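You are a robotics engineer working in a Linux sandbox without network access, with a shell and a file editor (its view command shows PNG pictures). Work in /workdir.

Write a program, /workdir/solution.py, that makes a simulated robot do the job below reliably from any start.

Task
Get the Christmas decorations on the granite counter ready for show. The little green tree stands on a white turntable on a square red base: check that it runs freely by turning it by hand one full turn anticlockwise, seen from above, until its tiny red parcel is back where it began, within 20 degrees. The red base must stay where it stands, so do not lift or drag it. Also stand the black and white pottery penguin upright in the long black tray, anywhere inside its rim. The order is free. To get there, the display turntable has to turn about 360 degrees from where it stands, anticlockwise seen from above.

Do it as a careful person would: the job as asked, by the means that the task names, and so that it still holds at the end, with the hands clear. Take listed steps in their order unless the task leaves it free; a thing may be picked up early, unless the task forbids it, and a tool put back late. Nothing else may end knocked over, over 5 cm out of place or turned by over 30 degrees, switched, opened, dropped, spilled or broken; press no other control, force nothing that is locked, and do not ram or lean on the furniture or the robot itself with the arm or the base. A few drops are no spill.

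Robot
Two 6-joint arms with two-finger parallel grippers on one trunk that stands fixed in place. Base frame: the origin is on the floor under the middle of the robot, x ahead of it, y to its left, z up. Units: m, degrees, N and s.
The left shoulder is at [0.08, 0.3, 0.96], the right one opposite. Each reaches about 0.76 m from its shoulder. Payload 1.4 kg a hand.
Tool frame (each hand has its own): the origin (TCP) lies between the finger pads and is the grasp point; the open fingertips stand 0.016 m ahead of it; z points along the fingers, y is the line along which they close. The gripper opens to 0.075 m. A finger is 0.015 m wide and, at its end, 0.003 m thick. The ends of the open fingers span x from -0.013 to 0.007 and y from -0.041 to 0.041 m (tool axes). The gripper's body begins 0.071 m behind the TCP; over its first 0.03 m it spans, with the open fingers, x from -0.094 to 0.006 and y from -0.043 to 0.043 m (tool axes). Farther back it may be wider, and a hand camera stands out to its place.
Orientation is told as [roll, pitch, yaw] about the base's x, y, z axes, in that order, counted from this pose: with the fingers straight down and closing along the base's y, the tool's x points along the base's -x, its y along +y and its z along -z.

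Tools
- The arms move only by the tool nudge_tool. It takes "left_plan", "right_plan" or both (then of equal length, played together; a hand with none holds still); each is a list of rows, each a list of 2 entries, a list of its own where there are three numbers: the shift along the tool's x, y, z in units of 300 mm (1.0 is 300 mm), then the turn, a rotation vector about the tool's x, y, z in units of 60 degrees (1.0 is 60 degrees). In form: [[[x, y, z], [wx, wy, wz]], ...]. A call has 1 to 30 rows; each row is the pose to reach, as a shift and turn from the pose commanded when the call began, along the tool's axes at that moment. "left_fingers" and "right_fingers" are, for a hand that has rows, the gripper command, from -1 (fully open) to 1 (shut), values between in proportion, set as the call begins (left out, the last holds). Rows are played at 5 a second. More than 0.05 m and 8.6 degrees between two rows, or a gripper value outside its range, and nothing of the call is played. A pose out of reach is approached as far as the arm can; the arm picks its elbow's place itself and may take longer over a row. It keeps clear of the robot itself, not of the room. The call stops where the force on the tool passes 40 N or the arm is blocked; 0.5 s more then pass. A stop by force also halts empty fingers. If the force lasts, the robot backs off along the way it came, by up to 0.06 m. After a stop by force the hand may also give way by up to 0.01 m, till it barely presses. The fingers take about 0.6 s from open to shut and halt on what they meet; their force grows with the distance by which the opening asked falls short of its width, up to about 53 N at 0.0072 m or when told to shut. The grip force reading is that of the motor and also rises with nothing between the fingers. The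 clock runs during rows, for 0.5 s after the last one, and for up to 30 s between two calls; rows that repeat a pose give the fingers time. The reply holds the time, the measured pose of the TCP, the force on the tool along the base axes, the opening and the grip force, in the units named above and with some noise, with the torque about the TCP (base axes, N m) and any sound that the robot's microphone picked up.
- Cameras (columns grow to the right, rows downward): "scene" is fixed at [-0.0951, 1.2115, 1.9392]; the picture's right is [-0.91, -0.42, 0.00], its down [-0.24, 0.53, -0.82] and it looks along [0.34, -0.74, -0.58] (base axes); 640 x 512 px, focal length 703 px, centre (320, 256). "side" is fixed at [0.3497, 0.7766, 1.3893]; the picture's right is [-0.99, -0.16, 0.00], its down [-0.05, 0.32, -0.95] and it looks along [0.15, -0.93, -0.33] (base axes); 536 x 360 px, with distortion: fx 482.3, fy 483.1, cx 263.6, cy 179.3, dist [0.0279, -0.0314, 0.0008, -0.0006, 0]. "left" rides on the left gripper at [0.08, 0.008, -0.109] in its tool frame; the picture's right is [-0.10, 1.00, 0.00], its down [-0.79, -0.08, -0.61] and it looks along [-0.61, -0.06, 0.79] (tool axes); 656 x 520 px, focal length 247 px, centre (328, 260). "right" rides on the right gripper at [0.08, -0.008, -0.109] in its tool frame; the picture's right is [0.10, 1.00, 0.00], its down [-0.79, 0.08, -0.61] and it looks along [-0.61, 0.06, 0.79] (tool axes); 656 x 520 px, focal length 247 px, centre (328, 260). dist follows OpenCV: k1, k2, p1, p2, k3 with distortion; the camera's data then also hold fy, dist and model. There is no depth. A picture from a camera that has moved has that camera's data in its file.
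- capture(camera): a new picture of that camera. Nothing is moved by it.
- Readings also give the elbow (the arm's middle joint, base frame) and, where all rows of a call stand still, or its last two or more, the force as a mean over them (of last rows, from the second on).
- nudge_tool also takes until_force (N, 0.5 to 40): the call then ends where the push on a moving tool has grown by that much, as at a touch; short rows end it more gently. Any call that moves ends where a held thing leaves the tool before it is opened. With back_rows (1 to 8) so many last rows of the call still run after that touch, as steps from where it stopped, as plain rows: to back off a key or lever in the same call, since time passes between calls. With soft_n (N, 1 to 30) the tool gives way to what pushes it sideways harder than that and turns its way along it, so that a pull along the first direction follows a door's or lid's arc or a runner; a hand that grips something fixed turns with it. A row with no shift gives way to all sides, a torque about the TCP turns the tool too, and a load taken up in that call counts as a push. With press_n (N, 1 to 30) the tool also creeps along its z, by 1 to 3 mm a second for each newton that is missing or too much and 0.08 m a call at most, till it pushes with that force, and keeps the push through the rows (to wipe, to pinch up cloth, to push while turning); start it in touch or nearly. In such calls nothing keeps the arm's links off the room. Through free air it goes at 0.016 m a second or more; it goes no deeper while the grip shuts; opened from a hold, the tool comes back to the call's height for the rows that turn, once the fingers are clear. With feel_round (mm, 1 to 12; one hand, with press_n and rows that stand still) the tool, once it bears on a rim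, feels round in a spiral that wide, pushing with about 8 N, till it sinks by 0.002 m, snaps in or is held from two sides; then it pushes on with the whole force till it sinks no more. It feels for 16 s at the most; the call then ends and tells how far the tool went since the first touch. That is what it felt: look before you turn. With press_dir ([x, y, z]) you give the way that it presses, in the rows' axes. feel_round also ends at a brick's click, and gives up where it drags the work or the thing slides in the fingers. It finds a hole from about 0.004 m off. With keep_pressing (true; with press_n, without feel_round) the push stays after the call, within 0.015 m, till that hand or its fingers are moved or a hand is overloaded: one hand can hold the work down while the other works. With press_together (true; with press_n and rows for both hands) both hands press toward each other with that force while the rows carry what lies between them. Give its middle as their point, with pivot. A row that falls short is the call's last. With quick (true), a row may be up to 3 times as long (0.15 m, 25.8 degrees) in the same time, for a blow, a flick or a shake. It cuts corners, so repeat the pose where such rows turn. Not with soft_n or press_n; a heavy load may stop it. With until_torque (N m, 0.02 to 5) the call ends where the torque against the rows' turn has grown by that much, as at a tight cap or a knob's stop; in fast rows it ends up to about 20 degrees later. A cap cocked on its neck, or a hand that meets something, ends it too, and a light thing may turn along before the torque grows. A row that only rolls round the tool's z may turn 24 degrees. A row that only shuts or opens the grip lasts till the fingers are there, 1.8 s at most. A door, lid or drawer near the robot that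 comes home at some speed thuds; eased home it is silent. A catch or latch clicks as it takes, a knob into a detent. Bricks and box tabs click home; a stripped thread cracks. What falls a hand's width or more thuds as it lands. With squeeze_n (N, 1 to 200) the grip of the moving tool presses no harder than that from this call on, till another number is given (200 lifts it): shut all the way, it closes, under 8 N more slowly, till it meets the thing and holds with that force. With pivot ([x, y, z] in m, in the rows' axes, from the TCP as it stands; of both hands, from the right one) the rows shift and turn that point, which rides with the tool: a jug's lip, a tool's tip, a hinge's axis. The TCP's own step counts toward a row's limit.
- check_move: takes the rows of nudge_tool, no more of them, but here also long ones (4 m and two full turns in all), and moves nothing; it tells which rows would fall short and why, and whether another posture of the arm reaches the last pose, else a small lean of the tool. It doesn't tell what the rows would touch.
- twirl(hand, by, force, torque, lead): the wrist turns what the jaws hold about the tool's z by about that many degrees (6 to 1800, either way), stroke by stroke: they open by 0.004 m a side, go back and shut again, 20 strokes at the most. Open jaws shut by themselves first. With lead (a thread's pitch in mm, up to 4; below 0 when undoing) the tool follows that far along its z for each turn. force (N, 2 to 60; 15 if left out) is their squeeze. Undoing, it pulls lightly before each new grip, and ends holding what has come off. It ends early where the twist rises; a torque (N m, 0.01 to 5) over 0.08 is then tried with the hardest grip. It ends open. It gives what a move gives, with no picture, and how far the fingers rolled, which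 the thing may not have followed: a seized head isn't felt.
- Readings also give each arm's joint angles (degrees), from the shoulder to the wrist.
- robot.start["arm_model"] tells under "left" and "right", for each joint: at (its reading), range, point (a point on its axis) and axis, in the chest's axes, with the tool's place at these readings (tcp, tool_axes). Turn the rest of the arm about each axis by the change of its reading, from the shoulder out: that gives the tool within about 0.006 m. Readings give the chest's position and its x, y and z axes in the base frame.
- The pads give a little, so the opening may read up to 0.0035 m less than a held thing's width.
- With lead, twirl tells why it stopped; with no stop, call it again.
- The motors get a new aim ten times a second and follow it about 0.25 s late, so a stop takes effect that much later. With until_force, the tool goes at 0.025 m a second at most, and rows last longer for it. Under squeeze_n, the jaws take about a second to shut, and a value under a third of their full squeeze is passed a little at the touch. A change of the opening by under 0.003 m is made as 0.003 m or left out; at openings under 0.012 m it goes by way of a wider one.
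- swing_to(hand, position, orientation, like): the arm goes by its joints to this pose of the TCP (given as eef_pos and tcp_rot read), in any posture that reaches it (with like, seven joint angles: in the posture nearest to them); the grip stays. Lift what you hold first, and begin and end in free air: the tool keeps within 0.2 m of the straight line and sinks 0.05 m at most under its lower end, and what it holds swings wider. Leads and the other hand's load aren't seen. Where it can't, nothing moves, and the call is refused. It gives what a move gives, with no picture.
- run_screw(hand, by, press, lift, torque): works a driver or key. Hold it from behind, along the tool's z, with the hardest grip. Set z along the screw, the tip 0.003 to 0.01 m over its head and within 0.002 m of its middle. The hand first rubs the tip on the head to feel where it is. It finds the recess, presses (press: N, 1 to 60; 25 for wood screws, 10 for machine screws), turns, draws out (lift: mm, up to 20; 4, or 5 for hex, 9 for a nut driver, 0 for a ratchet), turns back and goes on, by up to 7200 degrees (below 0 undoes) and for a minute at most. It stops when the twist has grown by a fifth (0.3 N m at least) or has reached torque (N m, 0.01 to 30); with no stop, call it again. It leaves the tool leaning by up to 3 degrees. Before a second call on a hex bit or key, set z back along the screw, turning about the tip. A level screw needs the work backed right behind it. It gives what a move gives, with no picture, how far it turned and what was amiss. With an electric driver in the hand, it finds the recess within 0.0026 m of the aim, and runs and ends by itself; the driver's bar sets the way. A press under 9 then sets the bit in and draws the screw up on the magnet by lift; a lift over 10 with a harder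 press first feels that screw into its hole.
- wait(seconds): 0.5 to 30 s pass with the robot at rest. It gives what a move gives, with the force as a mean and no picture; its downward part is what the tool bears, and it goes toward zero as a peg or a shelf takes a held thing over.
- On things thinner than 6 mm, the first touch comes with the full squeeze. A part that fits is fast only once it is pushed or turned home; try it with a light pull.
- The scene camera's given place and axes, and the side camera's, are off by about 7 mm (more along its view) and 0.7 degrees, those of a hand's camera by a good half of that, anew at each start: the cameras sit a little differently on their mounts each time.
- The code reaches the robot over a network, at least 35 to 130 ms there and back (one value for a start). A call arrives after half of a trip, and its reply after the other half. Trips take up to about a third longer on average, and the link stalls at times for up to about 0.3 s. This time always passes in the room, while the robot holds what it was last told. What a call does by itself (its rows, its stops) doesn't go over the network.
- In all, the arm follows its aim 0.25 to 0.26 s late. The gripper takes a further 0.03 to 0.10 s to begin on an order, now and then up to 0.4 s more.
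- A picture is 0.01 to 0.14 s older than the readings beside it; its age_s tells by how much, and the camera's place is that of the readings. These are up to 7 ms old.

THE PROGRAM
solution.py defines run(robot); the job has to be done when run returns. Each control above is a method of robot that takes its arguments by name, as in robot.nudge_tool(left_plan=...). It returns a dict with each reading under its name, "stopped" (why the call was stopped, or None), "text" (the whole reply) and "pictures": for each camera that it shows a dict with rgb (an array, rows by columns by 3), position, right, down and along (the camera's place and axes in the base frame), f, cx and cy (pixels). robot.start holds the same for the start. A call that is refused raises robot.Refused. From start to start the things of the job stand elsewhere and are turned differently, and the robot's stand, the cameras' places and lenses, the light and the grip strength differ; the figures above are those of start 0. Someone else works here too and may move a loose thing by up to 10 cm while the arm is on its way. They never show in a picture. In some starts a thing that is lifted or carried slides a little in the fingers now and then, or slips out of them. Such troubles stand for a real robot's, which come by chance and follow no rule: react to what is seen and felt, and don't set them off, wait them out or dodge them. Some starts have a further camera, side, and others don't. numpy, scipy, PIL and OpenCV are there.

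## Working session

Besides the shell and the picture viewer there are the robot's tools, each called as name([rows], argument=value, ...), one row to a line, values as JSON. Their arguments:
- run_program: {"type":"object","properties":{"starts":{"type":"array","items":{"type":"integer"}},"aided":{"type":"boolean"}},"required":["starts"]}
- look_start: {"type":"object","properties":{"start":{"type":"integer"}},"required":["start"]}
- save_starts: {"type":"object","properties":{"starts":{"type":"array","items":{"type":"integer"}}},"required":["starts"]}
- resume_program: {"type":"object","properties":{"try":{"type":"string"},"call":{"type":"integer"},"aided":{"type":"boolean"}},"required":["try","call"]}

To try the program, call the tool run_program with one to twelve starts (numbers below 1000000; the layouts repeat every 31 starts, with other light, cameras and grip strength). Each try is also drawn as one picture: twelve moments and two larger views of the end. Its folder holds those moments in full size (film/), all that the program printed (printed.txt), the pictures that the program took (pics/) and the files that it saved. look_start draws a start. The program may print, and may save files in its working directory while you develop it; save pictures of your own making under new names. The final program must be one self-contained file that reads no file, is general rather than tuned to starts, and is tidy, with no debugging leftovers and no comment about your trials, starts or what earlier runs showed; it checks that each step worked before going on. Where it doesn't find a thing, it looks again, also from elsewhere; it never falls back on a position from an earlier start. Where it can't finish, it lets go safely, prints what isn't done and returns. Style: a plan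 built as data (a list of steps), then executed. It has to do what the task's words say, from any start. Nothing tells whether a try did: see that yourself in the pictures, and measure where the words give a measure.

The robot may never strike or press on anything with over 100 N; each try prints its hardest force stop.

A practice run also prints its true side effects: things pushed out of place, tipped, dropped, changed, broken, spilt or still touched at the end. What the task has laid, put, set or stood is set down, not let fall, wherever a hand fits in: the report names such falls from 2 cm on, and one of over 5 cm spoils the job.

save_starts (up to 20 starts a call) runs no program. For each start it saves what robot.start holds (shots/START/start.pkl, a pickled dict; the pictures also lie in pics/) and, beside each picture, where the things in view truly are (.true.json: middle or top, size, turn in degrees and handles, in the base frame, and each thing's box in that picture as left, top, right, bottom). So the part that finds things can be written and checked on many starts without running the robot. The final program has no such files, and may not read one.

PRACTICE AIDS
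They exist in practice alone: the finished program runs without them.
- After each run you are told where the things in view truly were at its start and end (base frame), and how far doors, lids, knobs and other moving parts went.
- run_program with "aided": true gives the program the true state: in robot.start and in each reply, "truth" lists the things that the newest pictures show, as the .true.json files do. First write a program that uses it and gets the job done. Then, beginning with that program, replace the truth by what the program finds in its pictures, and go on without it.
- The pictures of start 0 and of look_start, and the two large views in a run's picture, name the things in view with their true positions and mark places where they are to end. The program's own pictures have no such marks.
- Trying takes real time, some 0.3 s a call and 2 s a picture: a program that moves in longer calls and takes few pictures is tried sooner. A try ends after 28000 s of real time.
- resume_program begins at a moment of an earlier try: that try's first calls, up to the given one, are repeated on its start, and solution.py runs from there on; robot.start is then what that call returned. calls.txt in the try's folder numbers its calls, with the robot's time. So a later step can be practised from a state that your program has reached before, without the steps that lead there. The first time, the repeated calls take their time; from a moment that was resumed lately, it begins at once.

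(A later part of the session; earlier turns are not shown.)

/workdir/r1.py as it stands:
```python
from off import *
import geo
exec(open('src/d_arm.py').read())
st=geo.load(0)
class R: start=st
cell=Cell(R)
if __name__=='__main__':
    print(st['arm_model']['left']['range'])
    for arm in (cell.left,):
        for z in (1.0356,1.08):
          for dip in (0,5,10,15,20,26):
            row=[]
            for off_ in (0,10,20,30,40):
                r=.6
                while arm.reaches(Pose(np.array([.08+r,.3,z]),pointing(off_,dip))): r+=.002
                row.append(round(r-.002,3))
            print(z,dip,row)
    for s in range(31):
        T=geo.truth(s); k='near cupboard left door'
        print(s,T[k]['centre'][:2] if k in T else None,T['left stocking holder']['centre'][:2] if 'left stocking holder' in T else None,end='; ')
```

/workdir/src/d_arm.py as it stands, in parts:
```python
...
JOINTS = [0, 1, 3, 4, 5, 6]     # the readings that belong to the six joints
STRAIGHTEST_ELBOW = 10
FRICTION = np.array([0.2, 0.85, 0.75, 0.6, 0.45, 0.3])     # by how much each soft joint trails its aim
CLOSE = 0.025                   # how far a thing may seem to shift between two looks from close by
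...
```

```bash
cd /workdir && cat src/f_penguin.py src/g_plan.py
```

```text
# ---------------------------------------------------------------- moving the penguin

# short: by how much the pads stop short of the head's middle; sides: how far from it each open finger is
Grasp = namedtuple("Grasp", "arm azimuth dip short sides")


def gap(thing, pose, middles, radii):
    """The least gap between some balls and the thing's blocks."""
    points, (low, high) = pose.to_local(middles)[..., None, :], np.transpose(thing.blocks, (1, 0, 2))
    outside = np.maximum(low - points, points - high)
    return ((np.linalg.norm(np.maximum(outside, 0), axis=-1) + np.minimum(outside.max(-1), 0)).min(-1) - radii).min()


class Penguin:
    """Takes the penguin by its head, carries it low over the rim and sets it down in the tray."""

    WIDE = FULL_OPENING / 2             # clears the beak whichever way it points
    SIDES = [(WIDE, WIDE), (WIDE, 0.029), (0.029, WIDE), (WIDE, 0.024), (0.024, WIDE), (0.026, 0.026)]
    SQUEEZE = 30
    SHUT = 2 * HEAD_RADIUS - 0.004      # fingers that shut no farther can't flick a slipping head away
    HOVER = 0.037                       # how far above their hold the open fingers pass over the head
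    CARRY_HEIGHT = TRAY_RIM + 0.012
    SAG = np.array([0, 0.9, 0.9, 2.4, 0, 0])    # by how much each joint gives under the penguin's weight

    # Dips and shortfalls for an ever farther penguin. The last two can't hold it, but are worth a closer look.
    STRETCHES = [(22, 0), (19, 0), (16, 0), (13, 0), (13, 0.004), (11, 0.005), (10, 0.007), (8, 0.008), (6, 0.009),
                 (4, 0.011), (3, FINGERTIP), (3, 0.022), (3, 0.035)]

    def __init__(self, cell):
        self.cell = cell
        self.arm = self.grasp = None
        self.penguin = self.tray = None
        self.neighbours, self.failed = {}, []
        self.origin = self.goal = self.in_hand = self.level_hand = None
        self.close_by = False

    # ---- choosing the grasp

    def fingers_round(self, grasp):
        """The tool's pose with the head between the open fingers; a level hand takes it a little higher."""
        R = self.penguin.squared().R @ pointing(grasp.azimuth, grasp.dip)
        head = PAD + [np.interp(grasp.dip, [10, 16], [0.003, 0]), np.subtract(*grasp.sides) / 2, grasp.short]
        return Pose(self.penguin.to_base(HEAD) - R @ head, R)

    def way_in(self, grasp):
        """The stages before the hold, as shifts from it: the hand comes in high, wide of its tight side, and then down."""
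        wide = grasp.sides[1] - grasp.sides[0]
        stages = np.array([[-0.11, wide, 0.06], [-0.05, wide, self.HOVER], [0, wide, self.HOVER], [0, 0, self.HOVER]])
        return stages @ (self.penguin.squared().R @ yaw(grasp.azimuth)).T

    def place(self, grasp):
        """Where the way back from the grasp crosses the tray's middle line, but well clear of its ends."""
        start, way = self.tray.to_local(self.penguin.p), heading(grasp.azimuth) @ self.tray.R
        return self.tray.to_base([np.clip(start[0] - start[1] * way[0] / way[1], -0.11, 0.11), 0, TRAY_FLOOR])

    def gaps(self, grasp):
        """By each obstacle: the room that the hand has on its way in and out, and the room that the penguin has."""
        obstacles = [(TRAY, self.tray)] + [(thing, self.tray.squared().carrying(pose)) for thing, pose in self.neighbours.values()]
        finger = FINGER_BALLS + [0, sum(grasp.sides) / 2, 0, 0]
        balls = np.vstack([finger, finger * [1, -1, 1, 1], BODY_BALLS])
        across = self.place(grasp) - self.penguin.p
        stages = [*self.way_in(grasp), np.zeros(3)]
        way_in = np.linspace(stages[:-1], stages[1:], 5).reshape(-1, 3)
        way_out = np.array([share * across + self.CARRY_HEIGHT * UP for share in np.linspace(0.2, 1, 5)] + [across])
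        hand = self.fingers_round(grasp).to_base(balls[:, :3]) + np.vstack([way_in, way_out])[:, None]
        load = self.penguin.p + 0.04 * UP + way_out
        return [(gap(*obstacle, hand, balls[:, 3]), gap(*obstacle, load, 0.032)) for obstacle in obstacles]

    def grasp_from(self, arm, azimuth, sides=SIDES[0]):
        """The steepest grasp from that azimuth that the arm reaches, or None."""
        reachable = None
        for dip, short in reversed(self.STRETCHES):
            grasp = Grasp(arm, azimuth, dip, short, sides)
            pose = self.fingers_round(grasp)
            if not arm.reaches(pose.shifted(max(0.008 - short, 0) * heading(arm.azimuth_to(pose.p)))):
                break
            reachable = grasp
        return reachable

    def drawback(self, grasp):
        """Grows as a grasp gets tight for room, narrow, stretched, slanted, close to the beak or like one that failed."""
        pose = self.fingers_round(grasp)
        room = sum(2000 * max(0.01 - hand, 0) + 100 * max(0.03 - hand, 0) + 700 * max(-load, 0) for hand, load in self.gaps(grasp))
        narrow = 30000 * np.sum(np.subtract(self.WIDE, grasp.sides) ** 2)
        stretch = 1000 * grasp.short * (1 + 100 * grasp.short) - 0.2 * grasp.dip + 20 * np.linalg.norm(pose.p - grasp.arm.pivots[0])
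        slant = 0.05 * abs(grasp.azimuth) + 0.05 * abs(grasp.azimuth - grasp.arm.azimuth_to(pose.p))
        _, aside, ahead = (self.penguin.R @ (BEAK_TIP - HEAD)) @ pose.R
        beak = 200 * max(abs(aside) - HEAD_RADIUS, 0) + 400 * max(abs(aside) + 0.003 - grasp.sides[int(aside > 0)], 0)
        failed = sum(3 + max(15 - abs(grasp.azimuth - other.azimuth), 0) for other, where in self.failed
                     if other.arm is grasp.arm and np.linalg.norm(where - self.penguin.p) < 0.04)
        return room + narrow + stretch + slant + beak * (ahead + grasp.short < FINGERTIP) + failed

    def choose_grasp(self, arms):
        ways = [self.grasp_from(arm, azimuth) for arm in arms for azimuth in range(-42, 43, 6)]
        grasps = [way._replace(sides=sides) for way in ways if way for sides in self.SIDES]
        if not grasps:
            raise Trouble("the penguin is out of reach")
        self.grasp = min(grasps, key=self.drawback)
        self.arm = self.grasp.arm

    def take_in(self, view, penguin, tray):
        """Note where everything stands; a neighbour that this picture doesn't show keeps its place by the tray."""
        counter = tray.squared()
        self.tray, self.penguin = tray, standing_on(view, penguin, counter, 0)
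        for thing, pose in ((DISPLAY, find(view, DISPLAY)), (POST, post_near(view, counter, self.penguin.p))):
            if pose is not None:
                self.neighbours[thing.name] = thing, counter.inverse().carrying(pose)

    # ---- steps

    def survey(self):
        """Look over the counter, then again from closer with the hand that will take the penguin."""
        arms = [self.cell.right, self.cell.left]
        view, poses = self.cell.seek([PENGUIN, TRAY], arms)
        self.take_in(view, *poses)
        self.choose_grasp(arms)
        middle = (self.tray.p + self.place(self.grasp)) / 2
        azimuth = 0.6 * self.arm.azimuth_to(middle)
        lookout = self.arm.within_reach(Pose(middle - 0.16 * heading(azimuth) + 0.22 * UP, pointing(azimuth, 45)), 0.1)
        view, poses = self.cell.seek([PENGUIN, TRAY], [self.arm], first=[lookout])
        self.take_in(view, *poses)
        self.choose_grasp([self.arm])

    def approach(self):
        """Come up over the head in stages, keeping grasp and goal in step with where the readings put the penguin."""
        arm, place, surveyed = self.arm, self.place(self.grasp), self.penguin.p
        self.close_by = True
        self.failed.append((self.grasp, surveyed))
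        for stage, (least_dip, within) in enumerate([(20, 0.045), (0, CLOSE), (0, 0.018)]):
            grasp = self.grasp._replace(dip=max(self.grasp.dip, least_dip))
            arm.steer(self.fingers_round(grasp).shifted(self.way_in(grasp)[stage]), opening=sum(grasp.sides), pace=0.015)
            _, self.penguin = arm.look_at(PENGUIN, self.penguin, within)
            if np.linalg.norm((self.penguin.p - surveyed)[:2]) > 0.035:
                raise Trouble("the penguin is no longer where it stood")
            grasp = self.grasp_from(arm, grasp.azimuth, grasp.sides)
            if grasp is None or stage == 2 and grasp.short > FINGERTIP:
                raise Trouble(f"the penguin is out of the {arm.side} arm's reach")
            self.grasp = grasp
        self.goal = place + (self.penguin.p - surveyed) * [0.7, 0.7, 1]

    def reach_head(self):
        """Lower the fingers round the head. Small steps stick and jump, so a miss is mended by coming down anew."""
        arm, aim = self.arm, self.fingers_round(self.grasp)
        wanted = aim.to_local(self.penguin.to_base(HEAD))
        for tolerance in (0.005, 0.006, 0.007, 0.008):
            arm.steer(aim.shifted(self.way_in(self.grasp)[-1]), aim, pace=0.008)
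            if np.linalg.norm(arm.within_reach(aim).p - arm.tool.p) > 0.016:
                raise Trouble("something holds the hand back")
            _, self.penguin = arm.look_at(PENGUIN, self.penguin, 0.015)
            head = arm.tool.to_local(self.penguin.to_base(HEAD))
            if np.all(np.abs(head - wanted) < tolerance) and head[2] < max(FINGERTIP - 0.003, wanted[2] + 0.003):
                self.origin = self.penguin.p
                self.failed.pop()
                return
            aim = aim.shifted(arm.tool.R @ (head - wanted))
        raise Trouble("can't get the fingers round the penguin's head")

    def grip(self):
        arm = self.arm
        self.in_hand, self.level_hand = arm.tool.inverse().carrying(self.penguin), arm.tool.R
        arm.set_fingers(self.SHUT, squeeze_n=self.SQUEEZE)
        self.look_at_load()

    def lift(self):
        self.bring_foot(self.origin + self.CARRY_HEIGHT * UP, [0.04, 0.04, 0.006], pace=0.01)

    def carry(self):
        self.bring_foot(np.r_[self.goal[:2], self.origin[2] + self.CARRY_HEIGHT], [0.012, 0.015, 0.015], pace=0.007)

    def set_down(self):
        """Lower the penguin till the hand sinks no more, and let the tray take its whole weight."""
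        self.arm.steer(self.hand_for(self.goal), sag=self.SAG, pace=0.006)
        self.lower()
        self.look_at_load()
        if self.penguin.p[2] - self.goal[2] > 0.011:
            raise Trouble("the penguin doesn't come to rest where it should")

    def let_go(self):
        arm = self.arm
        if self.in_hand is not None:
            arm.set_fingers(max(sum(self.grasp.sides), arm.opening + 0.012))
            self.in_hand = None
        above = arm.tool.shifted(self.HOVER * UP)
        arm.steer(above, above.shifted(0.02 * UP - 0.06 * heading(self.grasp.azimuth)), pace=0.012)
        self.close_by = False

    def check_tray(self):
        view, (penguin, tray) = self.cell.seek([PENGUIN, TRAY], [self.arm])
        place = tray.to_local(standing_on(view, penguin, tray, TRAY_FLOOR).p)
        if np.any(np.abs(place[:2]) > TRAY_INSIDE - 0.02):
            raise Trouble("the penguin is not inside the rim")
        print(f"The penguin stands in the tray, {1000 * abs(place[1]):.0f} mm from its middle line.")

    def withdraw(self):
        """Put a penguin that is still held back where it stood, and take the hands away."""
        if self.holding():
            self.goal = self.origin
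            if not attempt([self.carry, self.set_down]) and self.holding():
                attempt([self.lower])
        if self.close_by:
            self.let_go()
        self.cell.park_all()

    # ---- the penguin in the hand

    def holding(self):
        return self.in_hand is not None and self.arm.opening > self.SHUT + 0.002

    def look_at_load(self):
        """Find how the penguin hangs in the fingers; if the picture doesn't tell, it hangs as before."""
        if not self.holding():
            raise Trouble("the penguin is not in the fingers")
        tool = self.arm.tool
        expected = tool.carrying(self.in_hand)
        self.penguin = follow(self.arm.look(), PENGUIN, expected, shift=(0.003, 0.003, 0.006), lean=2) or expected
        self.in_hand = tool.inverse().carrying(self.penguin)

    def hand_for(self, foot):
        """The tool's pose that puts the penguin's foot there, with the hand turned as when it took hold."""
        return self.arm.within_reach(Pose(foot - self.level_hand @ self.in_hand.p, self.level_hand))

    def bring_foot(self, foot, tolerance, pace):
        """Move the penguin till its foot is seen there."""
        miss = np.zeros(3)
        for _ in range(3):
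            goal = self.hand_for(foot)
            self.arm.steer(goal.shifted(-miss), sag=self.SAG, pace=pace)
            miss += self.arm.tool.p - goal.p
            self.look_at_load()
            if np.all(np.abs(self.penguin.p - foot) < tolerance):
                return
        raise Trouble("can't bring the penguin to where it has to go")

    def lower(self):
        arm, stalls = self.arm, 0
        for _ in range(20):
            height = arm.tool.p[2]
            arm.move(arm.aim.shifted(-0.005 * UP))
            stalls = stalls + 1 if height - arm.tool.p[2] < 0.0015 else 0
            if stalls == 2:
                break
        arm.move(arm.within_reach(arm.tool))


# ---------------------------------------------------------------- the plan

Job = namedtuple("Job", "goal steps back_off tries")


def make_plan(cell):
    turntable, penguin = Turntable(cell), Penguin(cell)
    return [
        Job("turn the turntable one full turn anticlockwise",
            steps=[turntable.find_display, turntable.reach_tree, turntable.turn_round, turntable.check_base],
            back_off=turntable.withdraw, tries=4),
        Job("stand the penguin in the tray",
            steps=[penguin.survey, penguin.approach, penguin.reach_head, penguin.grip, penguin.lift,
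                   penguin.carry, penguin.set_down, penguin.let_go, penguin.check_tray],
            back_off=penguin.withdraw, tries=6),
    ]


def attempt(steps):
    for step in steps:
        try:
            step()
        except Trouble as trouble:
            print(f"{step.__name__.replace('_', ' ').capitalize()}: {trouble}.")
            return False
    return True


def run(robot):
    undone = make_plan(Cell(robot))
    hands_clear = True
    for job in list(undone):
        for _ in range(job.tries):
            if hands_clear and job in undone:
                if attempt(job.steps):
                    undone.remove(job)
                hands_clear = attempt([job.back_off]) or attempt([job.back_off])
    for job in undone:
        print(f"Not done: {job.goal}.")
```

```bash
cd /workdir && cat dev.py x3.py lg.sh; cat r2.py off.py | head -120; ls runs | tail -30
```

```text
# ---- development logging (not part of the final program)
import pickle, builtins, traceback
np.set_printoptions(precision=4,suppress=True,linewidth=200)
_f=open('out.txt','w'); _LOG=[]; _TRUTH={}
def dbg(*a): builtins.print(*a,file=_f,flush=True)
def print(*a): dbg('>>>',*a); builtins.print(*a)
def _step():
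    return '/'.join(f.name for f in traceback.extract_stack() if f.name in dir(Turntable)+dir(Penguin)+dir(Cell) and not f.name.startswith('_'))
class _Proxy:
    def __init__(s,r): s._r=r; s.start=r.start; s.Refused=r.Refused; s.n=0
    def __getattr__(s,k):
        def call(**kw):
            r=getattr(s._r,k)(**kw); s.n+=1; s.last=r
            for t in r.get('truth') or []: _TRUTH[t['name']]=t
            return r
        return call
_play=Arm.play
def _logplay(self,poses,options):
    try: _play(self,poses,options)
    finally:
        r=self.cell.readings; h=self.side; T=self.tool; A=poses[-1]
        dbg(f"#{self.cell.robot.n} t={r['t']} {_step()} {h[0]} at {T.p} dip {np.degrees(np.arcsin(-T.R[2,2])):.0f} az {bearing(T.R[:,2]):.0f} lag {((T.p-A.p)*1000).round(1)} {np.degrees(turn_between(A.R,T.R)).round(1)} F {r[h+'_wrist_force']} w {r[h+'_width']} g {r[h+'_grasp_force']} el {r[h+'_joint angles'][3]}",r['stopped'] or '',*[l for l in r['text'].split('\n') if 'sound' in l or 'heard' in l])
Arm.play=_logplay
_look=Arm.look
def _loglook(self):
    v=_look(self); v.arm=self
    _LOG.append((_step(),self.side,dict(self.cell.readings,**self.cell.robot.last),self.cell.robot.n)); return v
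Arm.look=_loglook
def _logged(fn,name):
    def g(view,thing,*a,**k):
        p=fn(view,thing,*a,**k); T=_TRUTH.get({'tree display':'turning tree display','penguin':'pottery penguin','tray':'long black tray'}.get(thing.name),{})
        s=f"    {name} {thing.name}: "
        if p is None: s+='NONE'
        else:
            s+=f"{p.p} tilt {np.degrees(np.arccos(p.R[2,2])):.0f} q {fit(view,thing,p,(2,)).quality:.2f} l {likeness_at(view,thing,p):.2f}"
            if thing is PENGUIN: s+=f" yaw {wrap(bearing(p.R[:,0])+90):.0f} head in tool {((view.arm.tool.to_local(p.to_base(HEAD)))*1000).round(1)}"
            if thing is DISPLAY: s+=f" tier in tool {((view.arm.tool.to_local(p.to_base([0,0,.1276])))*1000).round(1)}"
        dbg(s,'| true',T.get('centre'),T.get('yaw'),T.get('tilt')); return p
    return g
find=_logged(find,'find'); follow=_logged(follow,'follow')
_measure=Turntable.measure
def _logmeasure(self,*a):
    _measure(self,*a); dbg(f"    TURNED {self.turned:.1f} true",_TRUTH.get('display turntable',{}).get('now'),'base',_TRUTH.get('turning tree display',{}).get('centre'),_TRUTH.get('turning tree display',{}).get('tilt'))
Turntable.measure=_logmeasure
_move=Arm.move
_run=run
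def run(robot):
    pickle.dump(robot.start,open('start.pkl','wb'))
    try: _run(_Proxy(robot))
    finally: pickle.dump(_LOG,open('log.pkl','wb'))
_choose=Penguin.choose_grasp
def _logchoose(self,arms):
    _choose(self,arms); g=self.grasp; P=self.neighbours.get(POST.name)
    dbg(f"    GRASP {self.arm.side} az {g.azimuth:.0f} dip {g.dip} short {g.short} gaps {(1000*np.array(self.gaps(g))).round().T.ravel()} sides {g.sides} penguin {self.penguin.p} yaw {bearing(self.penguin.R[:,0])+90:.0f} place {self.place(g)} post",P and (self.tray.squared().carrying(P[1]).p-self.penguin.p).round(3))
Penguin.choose_grasp=_logchoose


_plan=make_plan
def make_plan(cell): return [_plan(cell)[1]._replace(tries=3)]
cut -c1-${2:-235} runs/$1/out.txt | grep -v "bring \|park\|find tray\|post:\|tree display"
from r1 import *
exec(open('src/f_penguin.py').read())
def scene(s,shift=(0,0)):
    T=geo.truth(s); k='near cupboard left door'
    d=np.array(T[k]['centre'][:2])-[.493,.448] if k in T else np.array(T['left stocking holder']['centre'][:2])-[.245,-.49]
    P=Penguin(cell); at=lambda n,o=0:Pose(np.r_[T[n]['centre'][:2],.934],yaw(T[n]['yaw']+o))
    P.tray=at('long black tray'); P.penguin=at('pottery penguin',-90).shifted(np.r_[shift,0])
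    for th,p in((DISPLAY,at('turning tree display')),(POST,Pose(np.r_[d+[.686,-.0675],.934],np.eye(3)))): P.neighbours[th.name]=th,P.tray.squared().inverse().carrying(p)
    return P
def show(P,tag):
    t=time.process_time(); post=P.tray.squared().carrying(P.neighbours[POST.name][1]).p-P.penguin.p
    try: P.choose_grasp([cell.left,cell.right])
    except Trouble: print(tag,P.penguin.p[:2].round(3),'OUT OF REACH'); return
    g=P.grasp; print(tag,P.penguin.p[:2].round(3),'post',post[:2].round(3),g.arm.side,'az',g.azimuth,'dip',g.dip,'short',g.short,'gaps',(1000*np.array(P.gaps(g))).round().T.ravel(),'sides',g.sides,'place %.2f'%P.tray.to_local(P.place(g))[0],'t %.1f'%(time.process_time()-t))
if __name__=='__main__':
    for s in range(31): show(scene(s),s)
    show(scene(5,(.056,.017)),'5m'); P=scene(21); P.penguin=Pose(np.array([.801,-.11,.934]),P.penguin.R); show(P,'21m'); show(scene(30,(.039,-.086)),'30m'); show(scene(26,(.047,.047)),'26m'); show(scene(2,(.071,-.007)),'2m'); show(scene(7,(.024,.095)),'7m'); show(scene(16,(-.007,.092)),'16m')
import sys,time
from ds import *
exec(''.join(open(f'/workdir/src/{n}.py').read() for n in('a_geometry','b_things','c_vision')))
np.set_printoptions(precision=4,suppress=True,linewidth=170)
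def toolpose(r,h): return Pose(np.array(r[h+'_eef_pos']),tool_axes(r[h+'_tcp_rot']))
def cals(st): return {h:calibrate(st['pictures'][h],toolpose(st,h),st[h+'_width']) for h in('left','right')}
def mkview(r,h,cal):
    T=toolpose(r,h); w=r[h+'_width']; f=FINGER+[0,w/2,0]
    v=View(r['pictures'][h],Pose(T.to_base(cal.p),T.R@cal.R),[T.to_base(s) for s in(f,f*[1,-1,1],GRIPPER_BODY)]); v.tool=T; return v
def draw(v,items,size=400,pad=25,full=False):
    U=[v.project(p.to_base(s)) for th,p in items if p is not None for _,s,_ in outline(v,th,p)]
    U=np.vstack(U) if U else np.array([[0,0],[656,520.]])
    c=(U.min(0)+U.max(0))/2; h=(U.max(0)-U.min(0)).max()/2+pad
    if full: c=np.array([328,260]);h=328
    k=size/2/h
    im=cv2.warpAffine(v.rgb,np.array([[k,0,size/2-k*c[0]],[0,k,size/2-k*c[1]]]),(size,size),flags=cv2.INTER_LINEAR)
    im=(255*(np.clip(im,0,255)/255)**.7).astype(np.uint8)
    for u in U: cv2.circle(im,tuple(np.round((u-c)*k+size/2).astype(int)),1 if k>1.5 else 0,(0,255,255),-1)
    return np.ascontiguousarray(im[::-1,::-1])
NAMES={'tree display':'turning tree display','penguin':'pottery penguin','tray':'long black tray'}
012_start25
012_start26
012_start30
012_start5
012_start7
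013_start10
013_start21
013_start26
013_start30
013_start5
013_start7
014_start0
015_start26
016_start26
017_start26
018_start10
018_start13
018_start25
018_start26
018_start29
018_start5
018_start6
018_start7
019_start6
020_start26
020_start5
020_start6
020_start7
021_start6
022_start6
```

```bash
cd /workdir && cp -r src src_v6 && python - <<'E'
import re
p='src/d_arm.py'; s=open(p).read()
s=s.replace("STRAIGHTEST_ELBOW = 10\n","STRAIGHTEST_ELBOW = 30           # any straighter, and the hand's height is poorly controlled\n")
open(p,'w').write(s)
p='src/f_penguin.py'; s=open(p).read()
s=s.replace("max(0.008 - short, 0)","max(0.005 - short, 0)")
open(p,'w').write(s)
E
sh mk.sh && time python r2.py 2>&1 | cut -c1-190
```

```text
0 [ 0.682 -0.059] post [ 0.004 -0.109] right az 6 dip 22 short 0 gaps [ 39. 113.  36.   8. 129.  53.] sides (0.0375, 0.0375) place 0.06 t 0.9
1 [ 0.648 -0.027] post [ 0.038 -0.041] left az -30 dip 22 short 0 gaps [ 30.  90.  37.   8. 136.  25.] sides (0.0375, 0.0375) place -0.07 t 1.0
2 [ 0.675 -0.042] post [ 0.011 -0.075] right az 0 dip 22 short 0 gaps [ 35. 125.  10.   8. 141.  27.] sides (0.0375, 0.0375) place -0.07 t 0.9
3 [0.669 0.001] post [ 0.017 -0.118] left az -24 dip 22 short 0 gaps [ 39. 112.  55.   8. 144.  79.] sides (0.0375, 0.0375) place -0.07 t 1.0
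4 [0.675 0.027] post [ 0.011 -0.094] left az -24 dip 22 short 0 gaps [ 39.  74.  31.   8. 101.  54.] sides (0.0375, 0.0375) place -0.11 t 0.9
5 [ 0.683 -0.006] post [ 0.003 -0.062] left az -42 dip 19 short 0 gaps [ 20.  24.  10.   8. 101.  22.] sides (0.0375, 0.0375) place -0.11 t 1.0
6 [0.678 0.005] post [ 0.008 -0.073] left az -30 dip 22 short 0 gaps [ 39.  60.  12.   8. 101.  34.] sides (0.0375, 0.0375) place -0.11 t 1.0
7 [ 0.727 -0.164] post [ 0.009 -0.054] right az -30 dip 11 short 0.005 gaps [ 16.  35.  11.   8. 101.  14.] sides (0.0375, 0.0375) place -0.11 t 0.7
8 [ 0.686 -0.092] post [ 0.    -0.076] right az 0 dip 22 short 0 gaps [ 39. 210.   9.   8. 229.  24.] sides (0.0375, 0.0375) place 0.05 t 0.7
9 [ 0.686 -0.08 ] post [ 0.    -0.188] right az 0 dip 22 short 0 gaps [ 39. 115. 111.   8. 129. 133.] sides (0.0375, 0.0375) place -0.08 t 0.8
10 [ 0.686 -0.007] post [ 0.    -0.061] left az -6 dip 16 short 0 gaps [ 24. 136.   8.   8. 158.  12.] sides (0.024, 0.0375) place -0.07 t 0.9
11 [ 0.673 -0.154] post [ 0.013 -0.114] right az 0 dip 22 short 0 gaps [ 34. 106.  48.   8. 120.  63.] sides (0.0375, 0.0375) place -0.09 t 0.7
12 [ 0.685 -0.123] post [ 0.001 -0.145] right az 12 dip 22 short 0 gaps [ 39. 106.  60.   8. 120.  85.] sides (0.0375, 0.0375) place -0.07 t 0.8
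13 [0.721 0.054] post [ 0.015 -0.172] left az -6 dip 16 short 0 gaps [ 16. 111. 101.   8. 142. 111.] sides (0.0375, 0.0375) place 0.11 t 0.7
14 [0.686 0.021] post [ 0.    -0.088] left az -24 dip 22 short 0 gaps [ 33. 110.  23.   8. 137.  49.] sides (0.0375, 0.0375) place 0.04 t 0.9
15 [ 0.678 -0.039] post [ 0.008 -0.078] right az 6 dip 22 short 0 gaps [ 38. 242.  12.   8. 261.  26.] sides (0.0375, 0.0375) place 0.06 t 1.0
16 [0.668 0.09 ] post [ 0.018 -0.208] left az 0 dip 22 short 0 gaps [ 31.  69. 136.   8.  85. 151.] sides (0.0375, 0.0375) place -0.11 t 1.0
17 [ 0.648 -0.118] post [0.038 0.001] right az 0 dip 22 short 0 gaps [ 22. 173.  21.   8. 192.  18.] sides (0.0375, 0.0375) place -0.02 t 1.0
18 [ 0.68  -0.033] post [ 0.006 -0.084] right az 0 dip 22 short 0 gaps [ 39. 187.  19.   8. 206.  34.] sides (0.0375, 0.0375) place -0.00 t 1.1
19 [ 0.677 -0.034] post [ 0.009 -0.134] right az 0 dip 22 short 0 gaps [ 37. 129.  65.   8. 145.  81.] sides (0.0375, 0.0375) place -0.07 t 1.2
20 [ 0.689 -0.13 ] post [-0.003 -0.138] right az 12 dip 22 short 0 gaps [ 39. 126.  52.   8. 141.  77.] sides (0.0375, 0.0375) place -0.05 t 0.9
21 [ 0.729 -0.127] post [ 0.007 -0.091] right az -6 dip 16 short 0 gaps [ 24. 141.  25.   8. 163.  42.] sides (0.0375, 0.0375) place -0.05 t 0.7
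22 [ 0.668 -0.05 ] post [ 0.018 -0.067] left az -30 dip 19 short 0 gaps [ 31.  90.  18.   8. 136.  35.] sides (0.0375, 0.0375) place -0.08 t 1.0
23 [ 0.688 -0.072] post [-0.002 -0.196] right az 18 dip 22 short 0 gaps [ 39.  94. 103.   8. 105. 129.] sides (0.0375, 0.0375) place -0.08 t 0.9
24 [ 0.708 -0.114] post [0.028 0.046] right az 18 dip 22 short 0 gaps [ 39. 186.  19.   8. 200.  23.] sides (0.0375, 0.0375) place 0.02 t 0.8
25 [ 0.739 -0.152] post [-0.003 -0.066] right az 0 dip 19 short 0 gaps [ 31. 185.  12.   8. 205.  13.] sides (0.024, 0.0375) place -0.01 t 0.8
26 [ 0.738 -0.011] post [-0.002 -0.057] left az -18 dip 8 short 0.008 gaps [ 10. 155.   5.   8. 191.  15.] sides (0.024, 0.0375) place -0.03 t 0.7
27 [0.655 0.019] post [ 0.031 -0.087] left az -24 dip 22 short 0 gaps [ 30.  75.  35.   8. 101.  53.] sides (0.0375, 0.0375) place -0.11 t 1.2
28 [0.676 0.068] post [ 0.01  -0.136] left az -18 dip 22 short 0 gaps [ 39.  67.  70.   8. 101.  86.] sides (0.0375, 0.0375) place -0.11 t 0.9
29 [ 0.648 -0.06 ] post [ 0.038 -0.008] right az 0 dip 22 short 0 gaps [ 22. 174.  18.   8. 193.  18.] sides (0.0375, 0.0375) place -0.02 t 0.9
30 [ 0.67  -0.129] post [0.016 0.062] right az 24 dip 22 short 0 gaps [ 39. 252.  11.   8. 270.  26.] sides (0.0375, 0.0375) place 0.10 t 0.7
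5m [0.739 0.011] post [-0.053 -0.078] left az -36 dip 8 short 0.008 gaps [  3.  12.  19.   8. 101.  31.] sides (0.0375, 0.0375) place -0.11 t 0.6
21m [ 0.801 -0.11 ] post [-0.065 -0.108] right az 18 dip 3 short 0.0144 gaps [ -8. 169.  11.   8. 191.  26.] sides (0.029, 0.0375) place 0.01 t 0.4
30m [ 0.709 -0.215] post [-0.023  0.148] right az 6 dip 22 short 0 gaps [ 33. 305.  73.   8. 321.  87.] sides (0.0375, 0.0375) place 0.11 t 0.5
26m [0.785 0.036] post [-0.049 -0.104] left az -24 dip 3 short 0.022 gaps [-12.  69.  54.   8. 110.  64.] sides (0.029, 0.0375) place -0.11 t 0.3
2m [ 0.746 -0.049] post [-0.06  -0.068] right az 6 dip 11 short 0.005 gaps [ -2. 144.  -4.   8. 160.   6.] sides (0.024, 0.0375) place -0.04 t 0.3
7m [ 0.751 -0.069] post [-0.015 -0.149] right az 12 dip 13 short 0.004 gaps [20. 52. 60.  8. 69. 77.] sides (0.0375, 0.0375) place -0.11 t 0.4
16m [0.661 0.182] post [ 0.025 -0.3  ] left az 30 dip 22 short 0 gaps [ 36.  18. 160.   8.  12. 174.] sides (0.0375, 0.0375) place -0.11 t 0.4
real	0m33.506s
user	0m32.664s
sys	0m0.253s
```

run_program(starts=[0,6,26,7], aided=true)

```text
start 0: the program ran to its end; ended at 274 s after 97 calls; force stops 0; side effects: none; picture: runs/023_start0/film.png
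truly, at the start (base frame, m): display turntable middle [0.55, 0.167, 1.014], turned to 0.0 degrees (shut 0.0, open 360.0); pottery penguin middle [0.682, -0.059, 0.994], turned 82.0 degrees; black tray top [0.546, -0.133, 0.938], turned 88.0 degrees; turning display switch middle [0.545, 0.231, 0.958], slid to 0.0 (shut 0.0, open 0.01); turning tree display middle [0.55, 0.168, 0.959], turned -90.0 degrees; left stocking holder middle [0.245, -0.59, 0.893], turned -90.0 degrees; long black tray middle [0.546, -0.133, 0.945], turned 88.0 degrees; stocking loop middle [0.21, -0.591, 0.844], turned -91.0 degrees; tall cookie tin middle [0.6, 0.413, 1.048], turned -90.0 degrees; cookie tin lid middle [0.6, 0.413, 1.155], turned -90.0 degrees; near cupboard left door middle [0.493, 0.348, 0.509], turned to 0.0 degrees (shut 0.0, open 88.0); left christmas stocking middle [0.212, -0.588, 0.558], its own corners [[0.249, -0.492, 0.457], [0.196, -0.63, 0.342], [0.167, -0.702, 0.735], [0.212, -0.588, 0.821]], 20% lying open; near cupboard right door middle [0.493, -0.17, 0.509], turned to 0.0 degrees (shut 0.0, open 88.0)
truly, at the end (base frame, m): display turntable middle [0.55, 0.167, 1.014], turned to 360.9 degrees (shut 0.0, open 360.0); pottery penguin middle [0.536, -0.198, 0.998], turned 77.0 degrees; black tray top [0.546, -0.133, 0.938], turned 88.0 degrees; turning display switch middle [0.545, 0.231, 0.958], slid to -0.0 (shut 0.0, open 0.01); long black tray middle [0.546, -0.133, 0.945], turned 88.0 degrees; turning tree display middle [0.55, 0.168, 0.959], turned -90.0 degrees; tall cookie tin middle [0.6, 0.413, 1.048], turned -90.0 degrees; cookie tin lid middle [0.6, 0.413, 1.155], turned -90.0 degrees; left stocking holder middle [0.245, -0.59, 0.893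], turned -90.0 degrees; stocking loop middle [0.21, -0.591, 0.844], turned -91.0 degrees
truly, parts that move: display turntable turns from 0 (shut) to 360 (open) degrees: 0 at the start, -0.7 to 360.9 on the way, 360.9 at the end; turning display switch slides from 0 (shut) to 10 (open) mm: 0 at the start, 0 to 0 on the way, -0 at the end; near cupboard left door turns from 0 (shut) to 88 (open) degrees: 0 at the start, 0 to 0 on the way, 0 at the end; near cupboard right door turns from 0 (shut) to 88 (open) degrees: 0 at the start, 0 to 0 on the way, 0 at the end
The turntable has turned by 361 degrees; its base is 1 mm from where it stood.
Approach: the penguin is no longer where it stood.
The penguin stands in the tray, 21 mm from its middle line.

start 6: the program ran to its end; ended at 232 s after 89 calls; force stops 0; side effects: none; picture: runs/023_start6/film.png
truly, at the start (base frame, m): display turntable middle [0.55, 0.267, 1.014], turned to 0.0 degrees (shut 0.0, open 360.0); pottery penguin middle [0.678, 0.005, 0.994], turned -160.0 degrees; black tray top [0.55, -0.047, 0.938], turned -90.0 degrees; left stocking holder middle [0.245, -0.49, 0.893], turned -90.0 degrees; turning display switch middle [0.545, 0.331, 0.958], slid to 0.0 (shut 0.0, open 0.01); turning tree display middle [0.55, 0.268, 0.959], turned -90.0 degrees; stocking loop middle [0.21, -0.491, 0.844], turned -91.0 degrees; long black tray middle [0.55, -0.047, 0.945], turned -90.0 degrees; tall cookie tin middle [0.6, 0.512, 1.048], turned -90.0 degrees; left christmas stocking middle [0.212, -0.488, 0.558], its own corners [[0.249, -0.392, 0.457], [0.196, -0.53, 0.342], [0.167, -0.602, 0.735], [0.212, -0.488, 0.821]], 20% lying open
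truly, at the end (base frame, m): display turntable middle [0.55, 0.267, 1.014], turned to 364.6 degrees (shut 0.0, open 360.0); pottery penguin middle [0.553, 0.066, 0.998], turned -160.0 degrees; black tray top [0.55, -0.047, 0.938], turned -90.0 degrees; turning tree display middle [0.549, 0.268, 0.959], turned -90.0 degrees; turning display switch middle [0.545, 0.331, 0.958], slid to 0.0 (shut 0.0, open 0.01); left stocking holder middle [0.245, -0.49, 0.893], turned -90.0 degrees; long black tray middle [0.55, -0.047, 0.945], turned -90.0 degrees; stocking loop middle [0.21, -0.491, 0.844], turned -91.0 degrees; tall cookie tin middle [0.6, 0.512, 1.048], turned -90.0 degrees; cookie tin lid middle [0.6, 0.512, 1.155], turned -90.0 degrees
truly, parts that move: display turntable turns from 0 (shut) to 360 (open) degrees: 0 at the start, 0 to 364.6 on the way, 364.6 at the end; turning display switch slides from 0 (shut) to 10 (open) mm: 0 at the start, 0 to 0 on the way, 0 at the end
The turntable has turned by 364 degrees; its base is 3 mm from where it stood.
The penguin stands in the tray, 9 mm from its middle line.

start 26: the program ran to its end; ended at 114 s after 53 calls; force stops 0; side effects: none; picture: runs/023_start26/film.png
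truly, at the start (base frame, m): display turntable middle [0.6, 0.331, 1.014], turned to 0.0 degrees (shut 0.0, open 360.0); pottery penguin middle [0.738, -0.011, 0.994], turned -157.0 degrees; black tray top [0.59, 0.008, 0.938], turned -89.0 degrees; turning tree display middle [0.6, 0.332, 0.959], turned -90.0 degrees; turning display switch middle [0.595, 0.395, 0.958], slid to 0.0 (shut 0.0, open 0.01); left stocking holder middle [0.295, -0.49, 0.893], turned -90.0 degrees; stocking loop middle [0.26, -0.491, 0.844], turned -91.0 degrees; long black tray middle [0.59, 0.008, 0.945], turned -89.0 degrees; tall cookie tin middle [0.65, 0.577, 1.048], turned -90.0 degrees; left christmas stocking middle [0.262, -0.488, 0.558], its own corners [[0.299, -0.392, 0.457], [0.246, -0.53, 0.342], [0.217, -0.602, 0.735], [0.262, -0.488, 0.821]], 20% lying open; near cupboard left door middle [0.543, 0.448, 0.509], turned to 0.0 degrees (shut 0.0, open 88.0); near cupboard right door middle [0.543, -0.07, 0.509], turned to 0.0 degrees (shut 0.0, open 88.0)
truly, at the end (base frame, m): display turntable middle [0.599, 0.328, 1.014], turned to 359.0 degrees (shut 0.0, open 360.0); pottery penguin middle [0.738, -0.011, 0.994], turned -157.0 degrees; black tray top [0.59, 0.008, 0.938], turned -89.0 degrees; turning tree display middle [0.598, 0.329, 0.959], turned -91.0 degrees; turning display switch middle [0.595, 0.392, 0.958], slid to 0.0 (shut 0.0, open 0.01); tall cookie tin middle [0.65, 0.577, 1.048], turned -90.0 degrees; cookie tin lid middle [0.65, 0.577, 1.155], turned -90.0 degrees; left stocking holder middle [0.295, -0.49, 0.893], turned -90.0 degrees; stocking loop middle [0.26, -0.491, 0.844], turned -91.0 degrees; long black tray middle [0.59, 0.008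, 0.945], turned -89.0 degrees; candle snuffer middle [0.9, 0.382, 0.956], turned -90.0 degrees; ceramic cottage middle [0.8, 0.197, 1.354], turned -90.0 degrees; left christmas stocking middle [0.262, -0.488, 0.558], its own corners [[0.299, -0.392, 0.457], [0.246, -0.53, 0.342], [0.217, -0.602, 0.735], [0.262, -0.488, 0.821]], 20% lying open; near cupboard right door middle [0.543, -0.07, 0.509], turned to 0.0 degrees (shut 0.0, open 88.0)
truly, parts that move: display turntable turns from 0 (shut) to 360 (open) degrees: 0 at the start, -1.3 to 359 on the way, 359 at the end; turning display switch slides from 0 (shut) to 10 (open) mm: 0 at the start, 0 to 0 on the way, 0 at the end; near cupboard left door turns from 0 (shut) to 88 (open) degrees: 0 at the start, 0 to 0 on the way, 0 at the end; near cupboard right door turns from 0 (shut) to 88 (open) degrees: 0 at the start, 0 to 0 on the way, 0 at the end
The turntable has turned by 359 degrees; its base is 4 mm from where it stood.
Withdraw: the left arm can't reach where it has to go.
Withdraw: the left arm can't reach where it has to go.
Not done: stand the penguin in the tray.

start 7: the program ran to its end; ended at 318 s after 115 calls; force stops 0; side effects: none; picture: runs/023_start7/film.png
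truly, at the start (base frame, m): display turntable middle [0.6, 0.079, 1.014], turned to 0.0 degrees (shut 0.0, open 360.0); pottery penguin middle [0.727, -0.164, 0.994], turned -98.0 degrees; black tray top [0.6, -0.235, 0.938], turned -90.0 degrees; long black tray middle [0.6, -0.235, 0.945], turned -90.0 degrees; tall cookie tin middle [0.65, 0.325, 1.048], turned -90.0 degrees; turning tree display middle [0.6, 0.08, 0.959], turned -90.0 degrees; left stocking holder middle [0.295, -0.64, 0.893], turned -90.0 degrees; stocking loop middle [0.26, -0.641, 0.844], turned -91.0 degrees; cookie tin lid middle [0.65, 0.325, 1.155], turned -90.0 degrees; large pine cone middle [0.445, -0.685, 1.011], turned -90.0 degrees; near cupboard left door middle [0.543, 0.298, 0.509], turned to 0.0 degrees (shut 0.0, open 88.0); near cupboard right door middle [0.543, -0.22, 0.509], turned to 0.0 degrees (shut 0.0, open 88.0)
truly, at the end (base frame, m): display turntable middle [0.599, 0.08, 1.014], turned to 361.2 degrees (shut 0.0, open 360.0); pottery penguin middle [0.604, -0.15, 0.998], turned -95.0 degrees; black tray top [0.6, -0.235, 0.938], turned -90.0 degrees; long black tray middle [0.6, -0.235, 0.945], turned -90.0 degrees; turning display switch middle [0.594, 0.144, 0.958], slid to 0.0 (shut 0.0, open 0.01); tall cookie tin middle [0.65, 0.325, 1.048], turned -90.0 degrees; turning tree display middle [0.598, 0.081, 0.959], turned -91.0 degrees; cookie tin lid middle [0.65, 0.325, 1.155], turned -90.0 degrees; left stocking holder middle [0.295, -0.64, 0.893], turned -90.0 degrees
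truly, parts that move: display turntable turns from 0 (shut) to 360 (open) degrees: 0 at the start, 0 to 361.2 on the way, 361.2 at the end; near cupboard left door turns from 0 (shut) to 88 (open) degrees: 0 at the start, 0 to 0 on the way, 0 at the end; near cupboard right door turns from 0 (shut) to 88 (open) degrees: 0 at the start, 0 to 0 on the way, 0 at the end; turning display switch slides from 0 (shut) to 10 (open) mm: 0 at the start, 0 to 0 on the way, 0 at the end
The turntable has turned by 361 degrees; its base is 2 mm from where it stood.
Lift: the right arm fell short (stopped in row 13 (right hand): the held thing left the tool; the commanded pose is now the measured one).
Lift: the right arm fell short (stopped in row 13 (right hand): the held thing left the tool; the commanded pose is now the measured one).
The penguin stands in the tray, 6 mm from its middle line.
```

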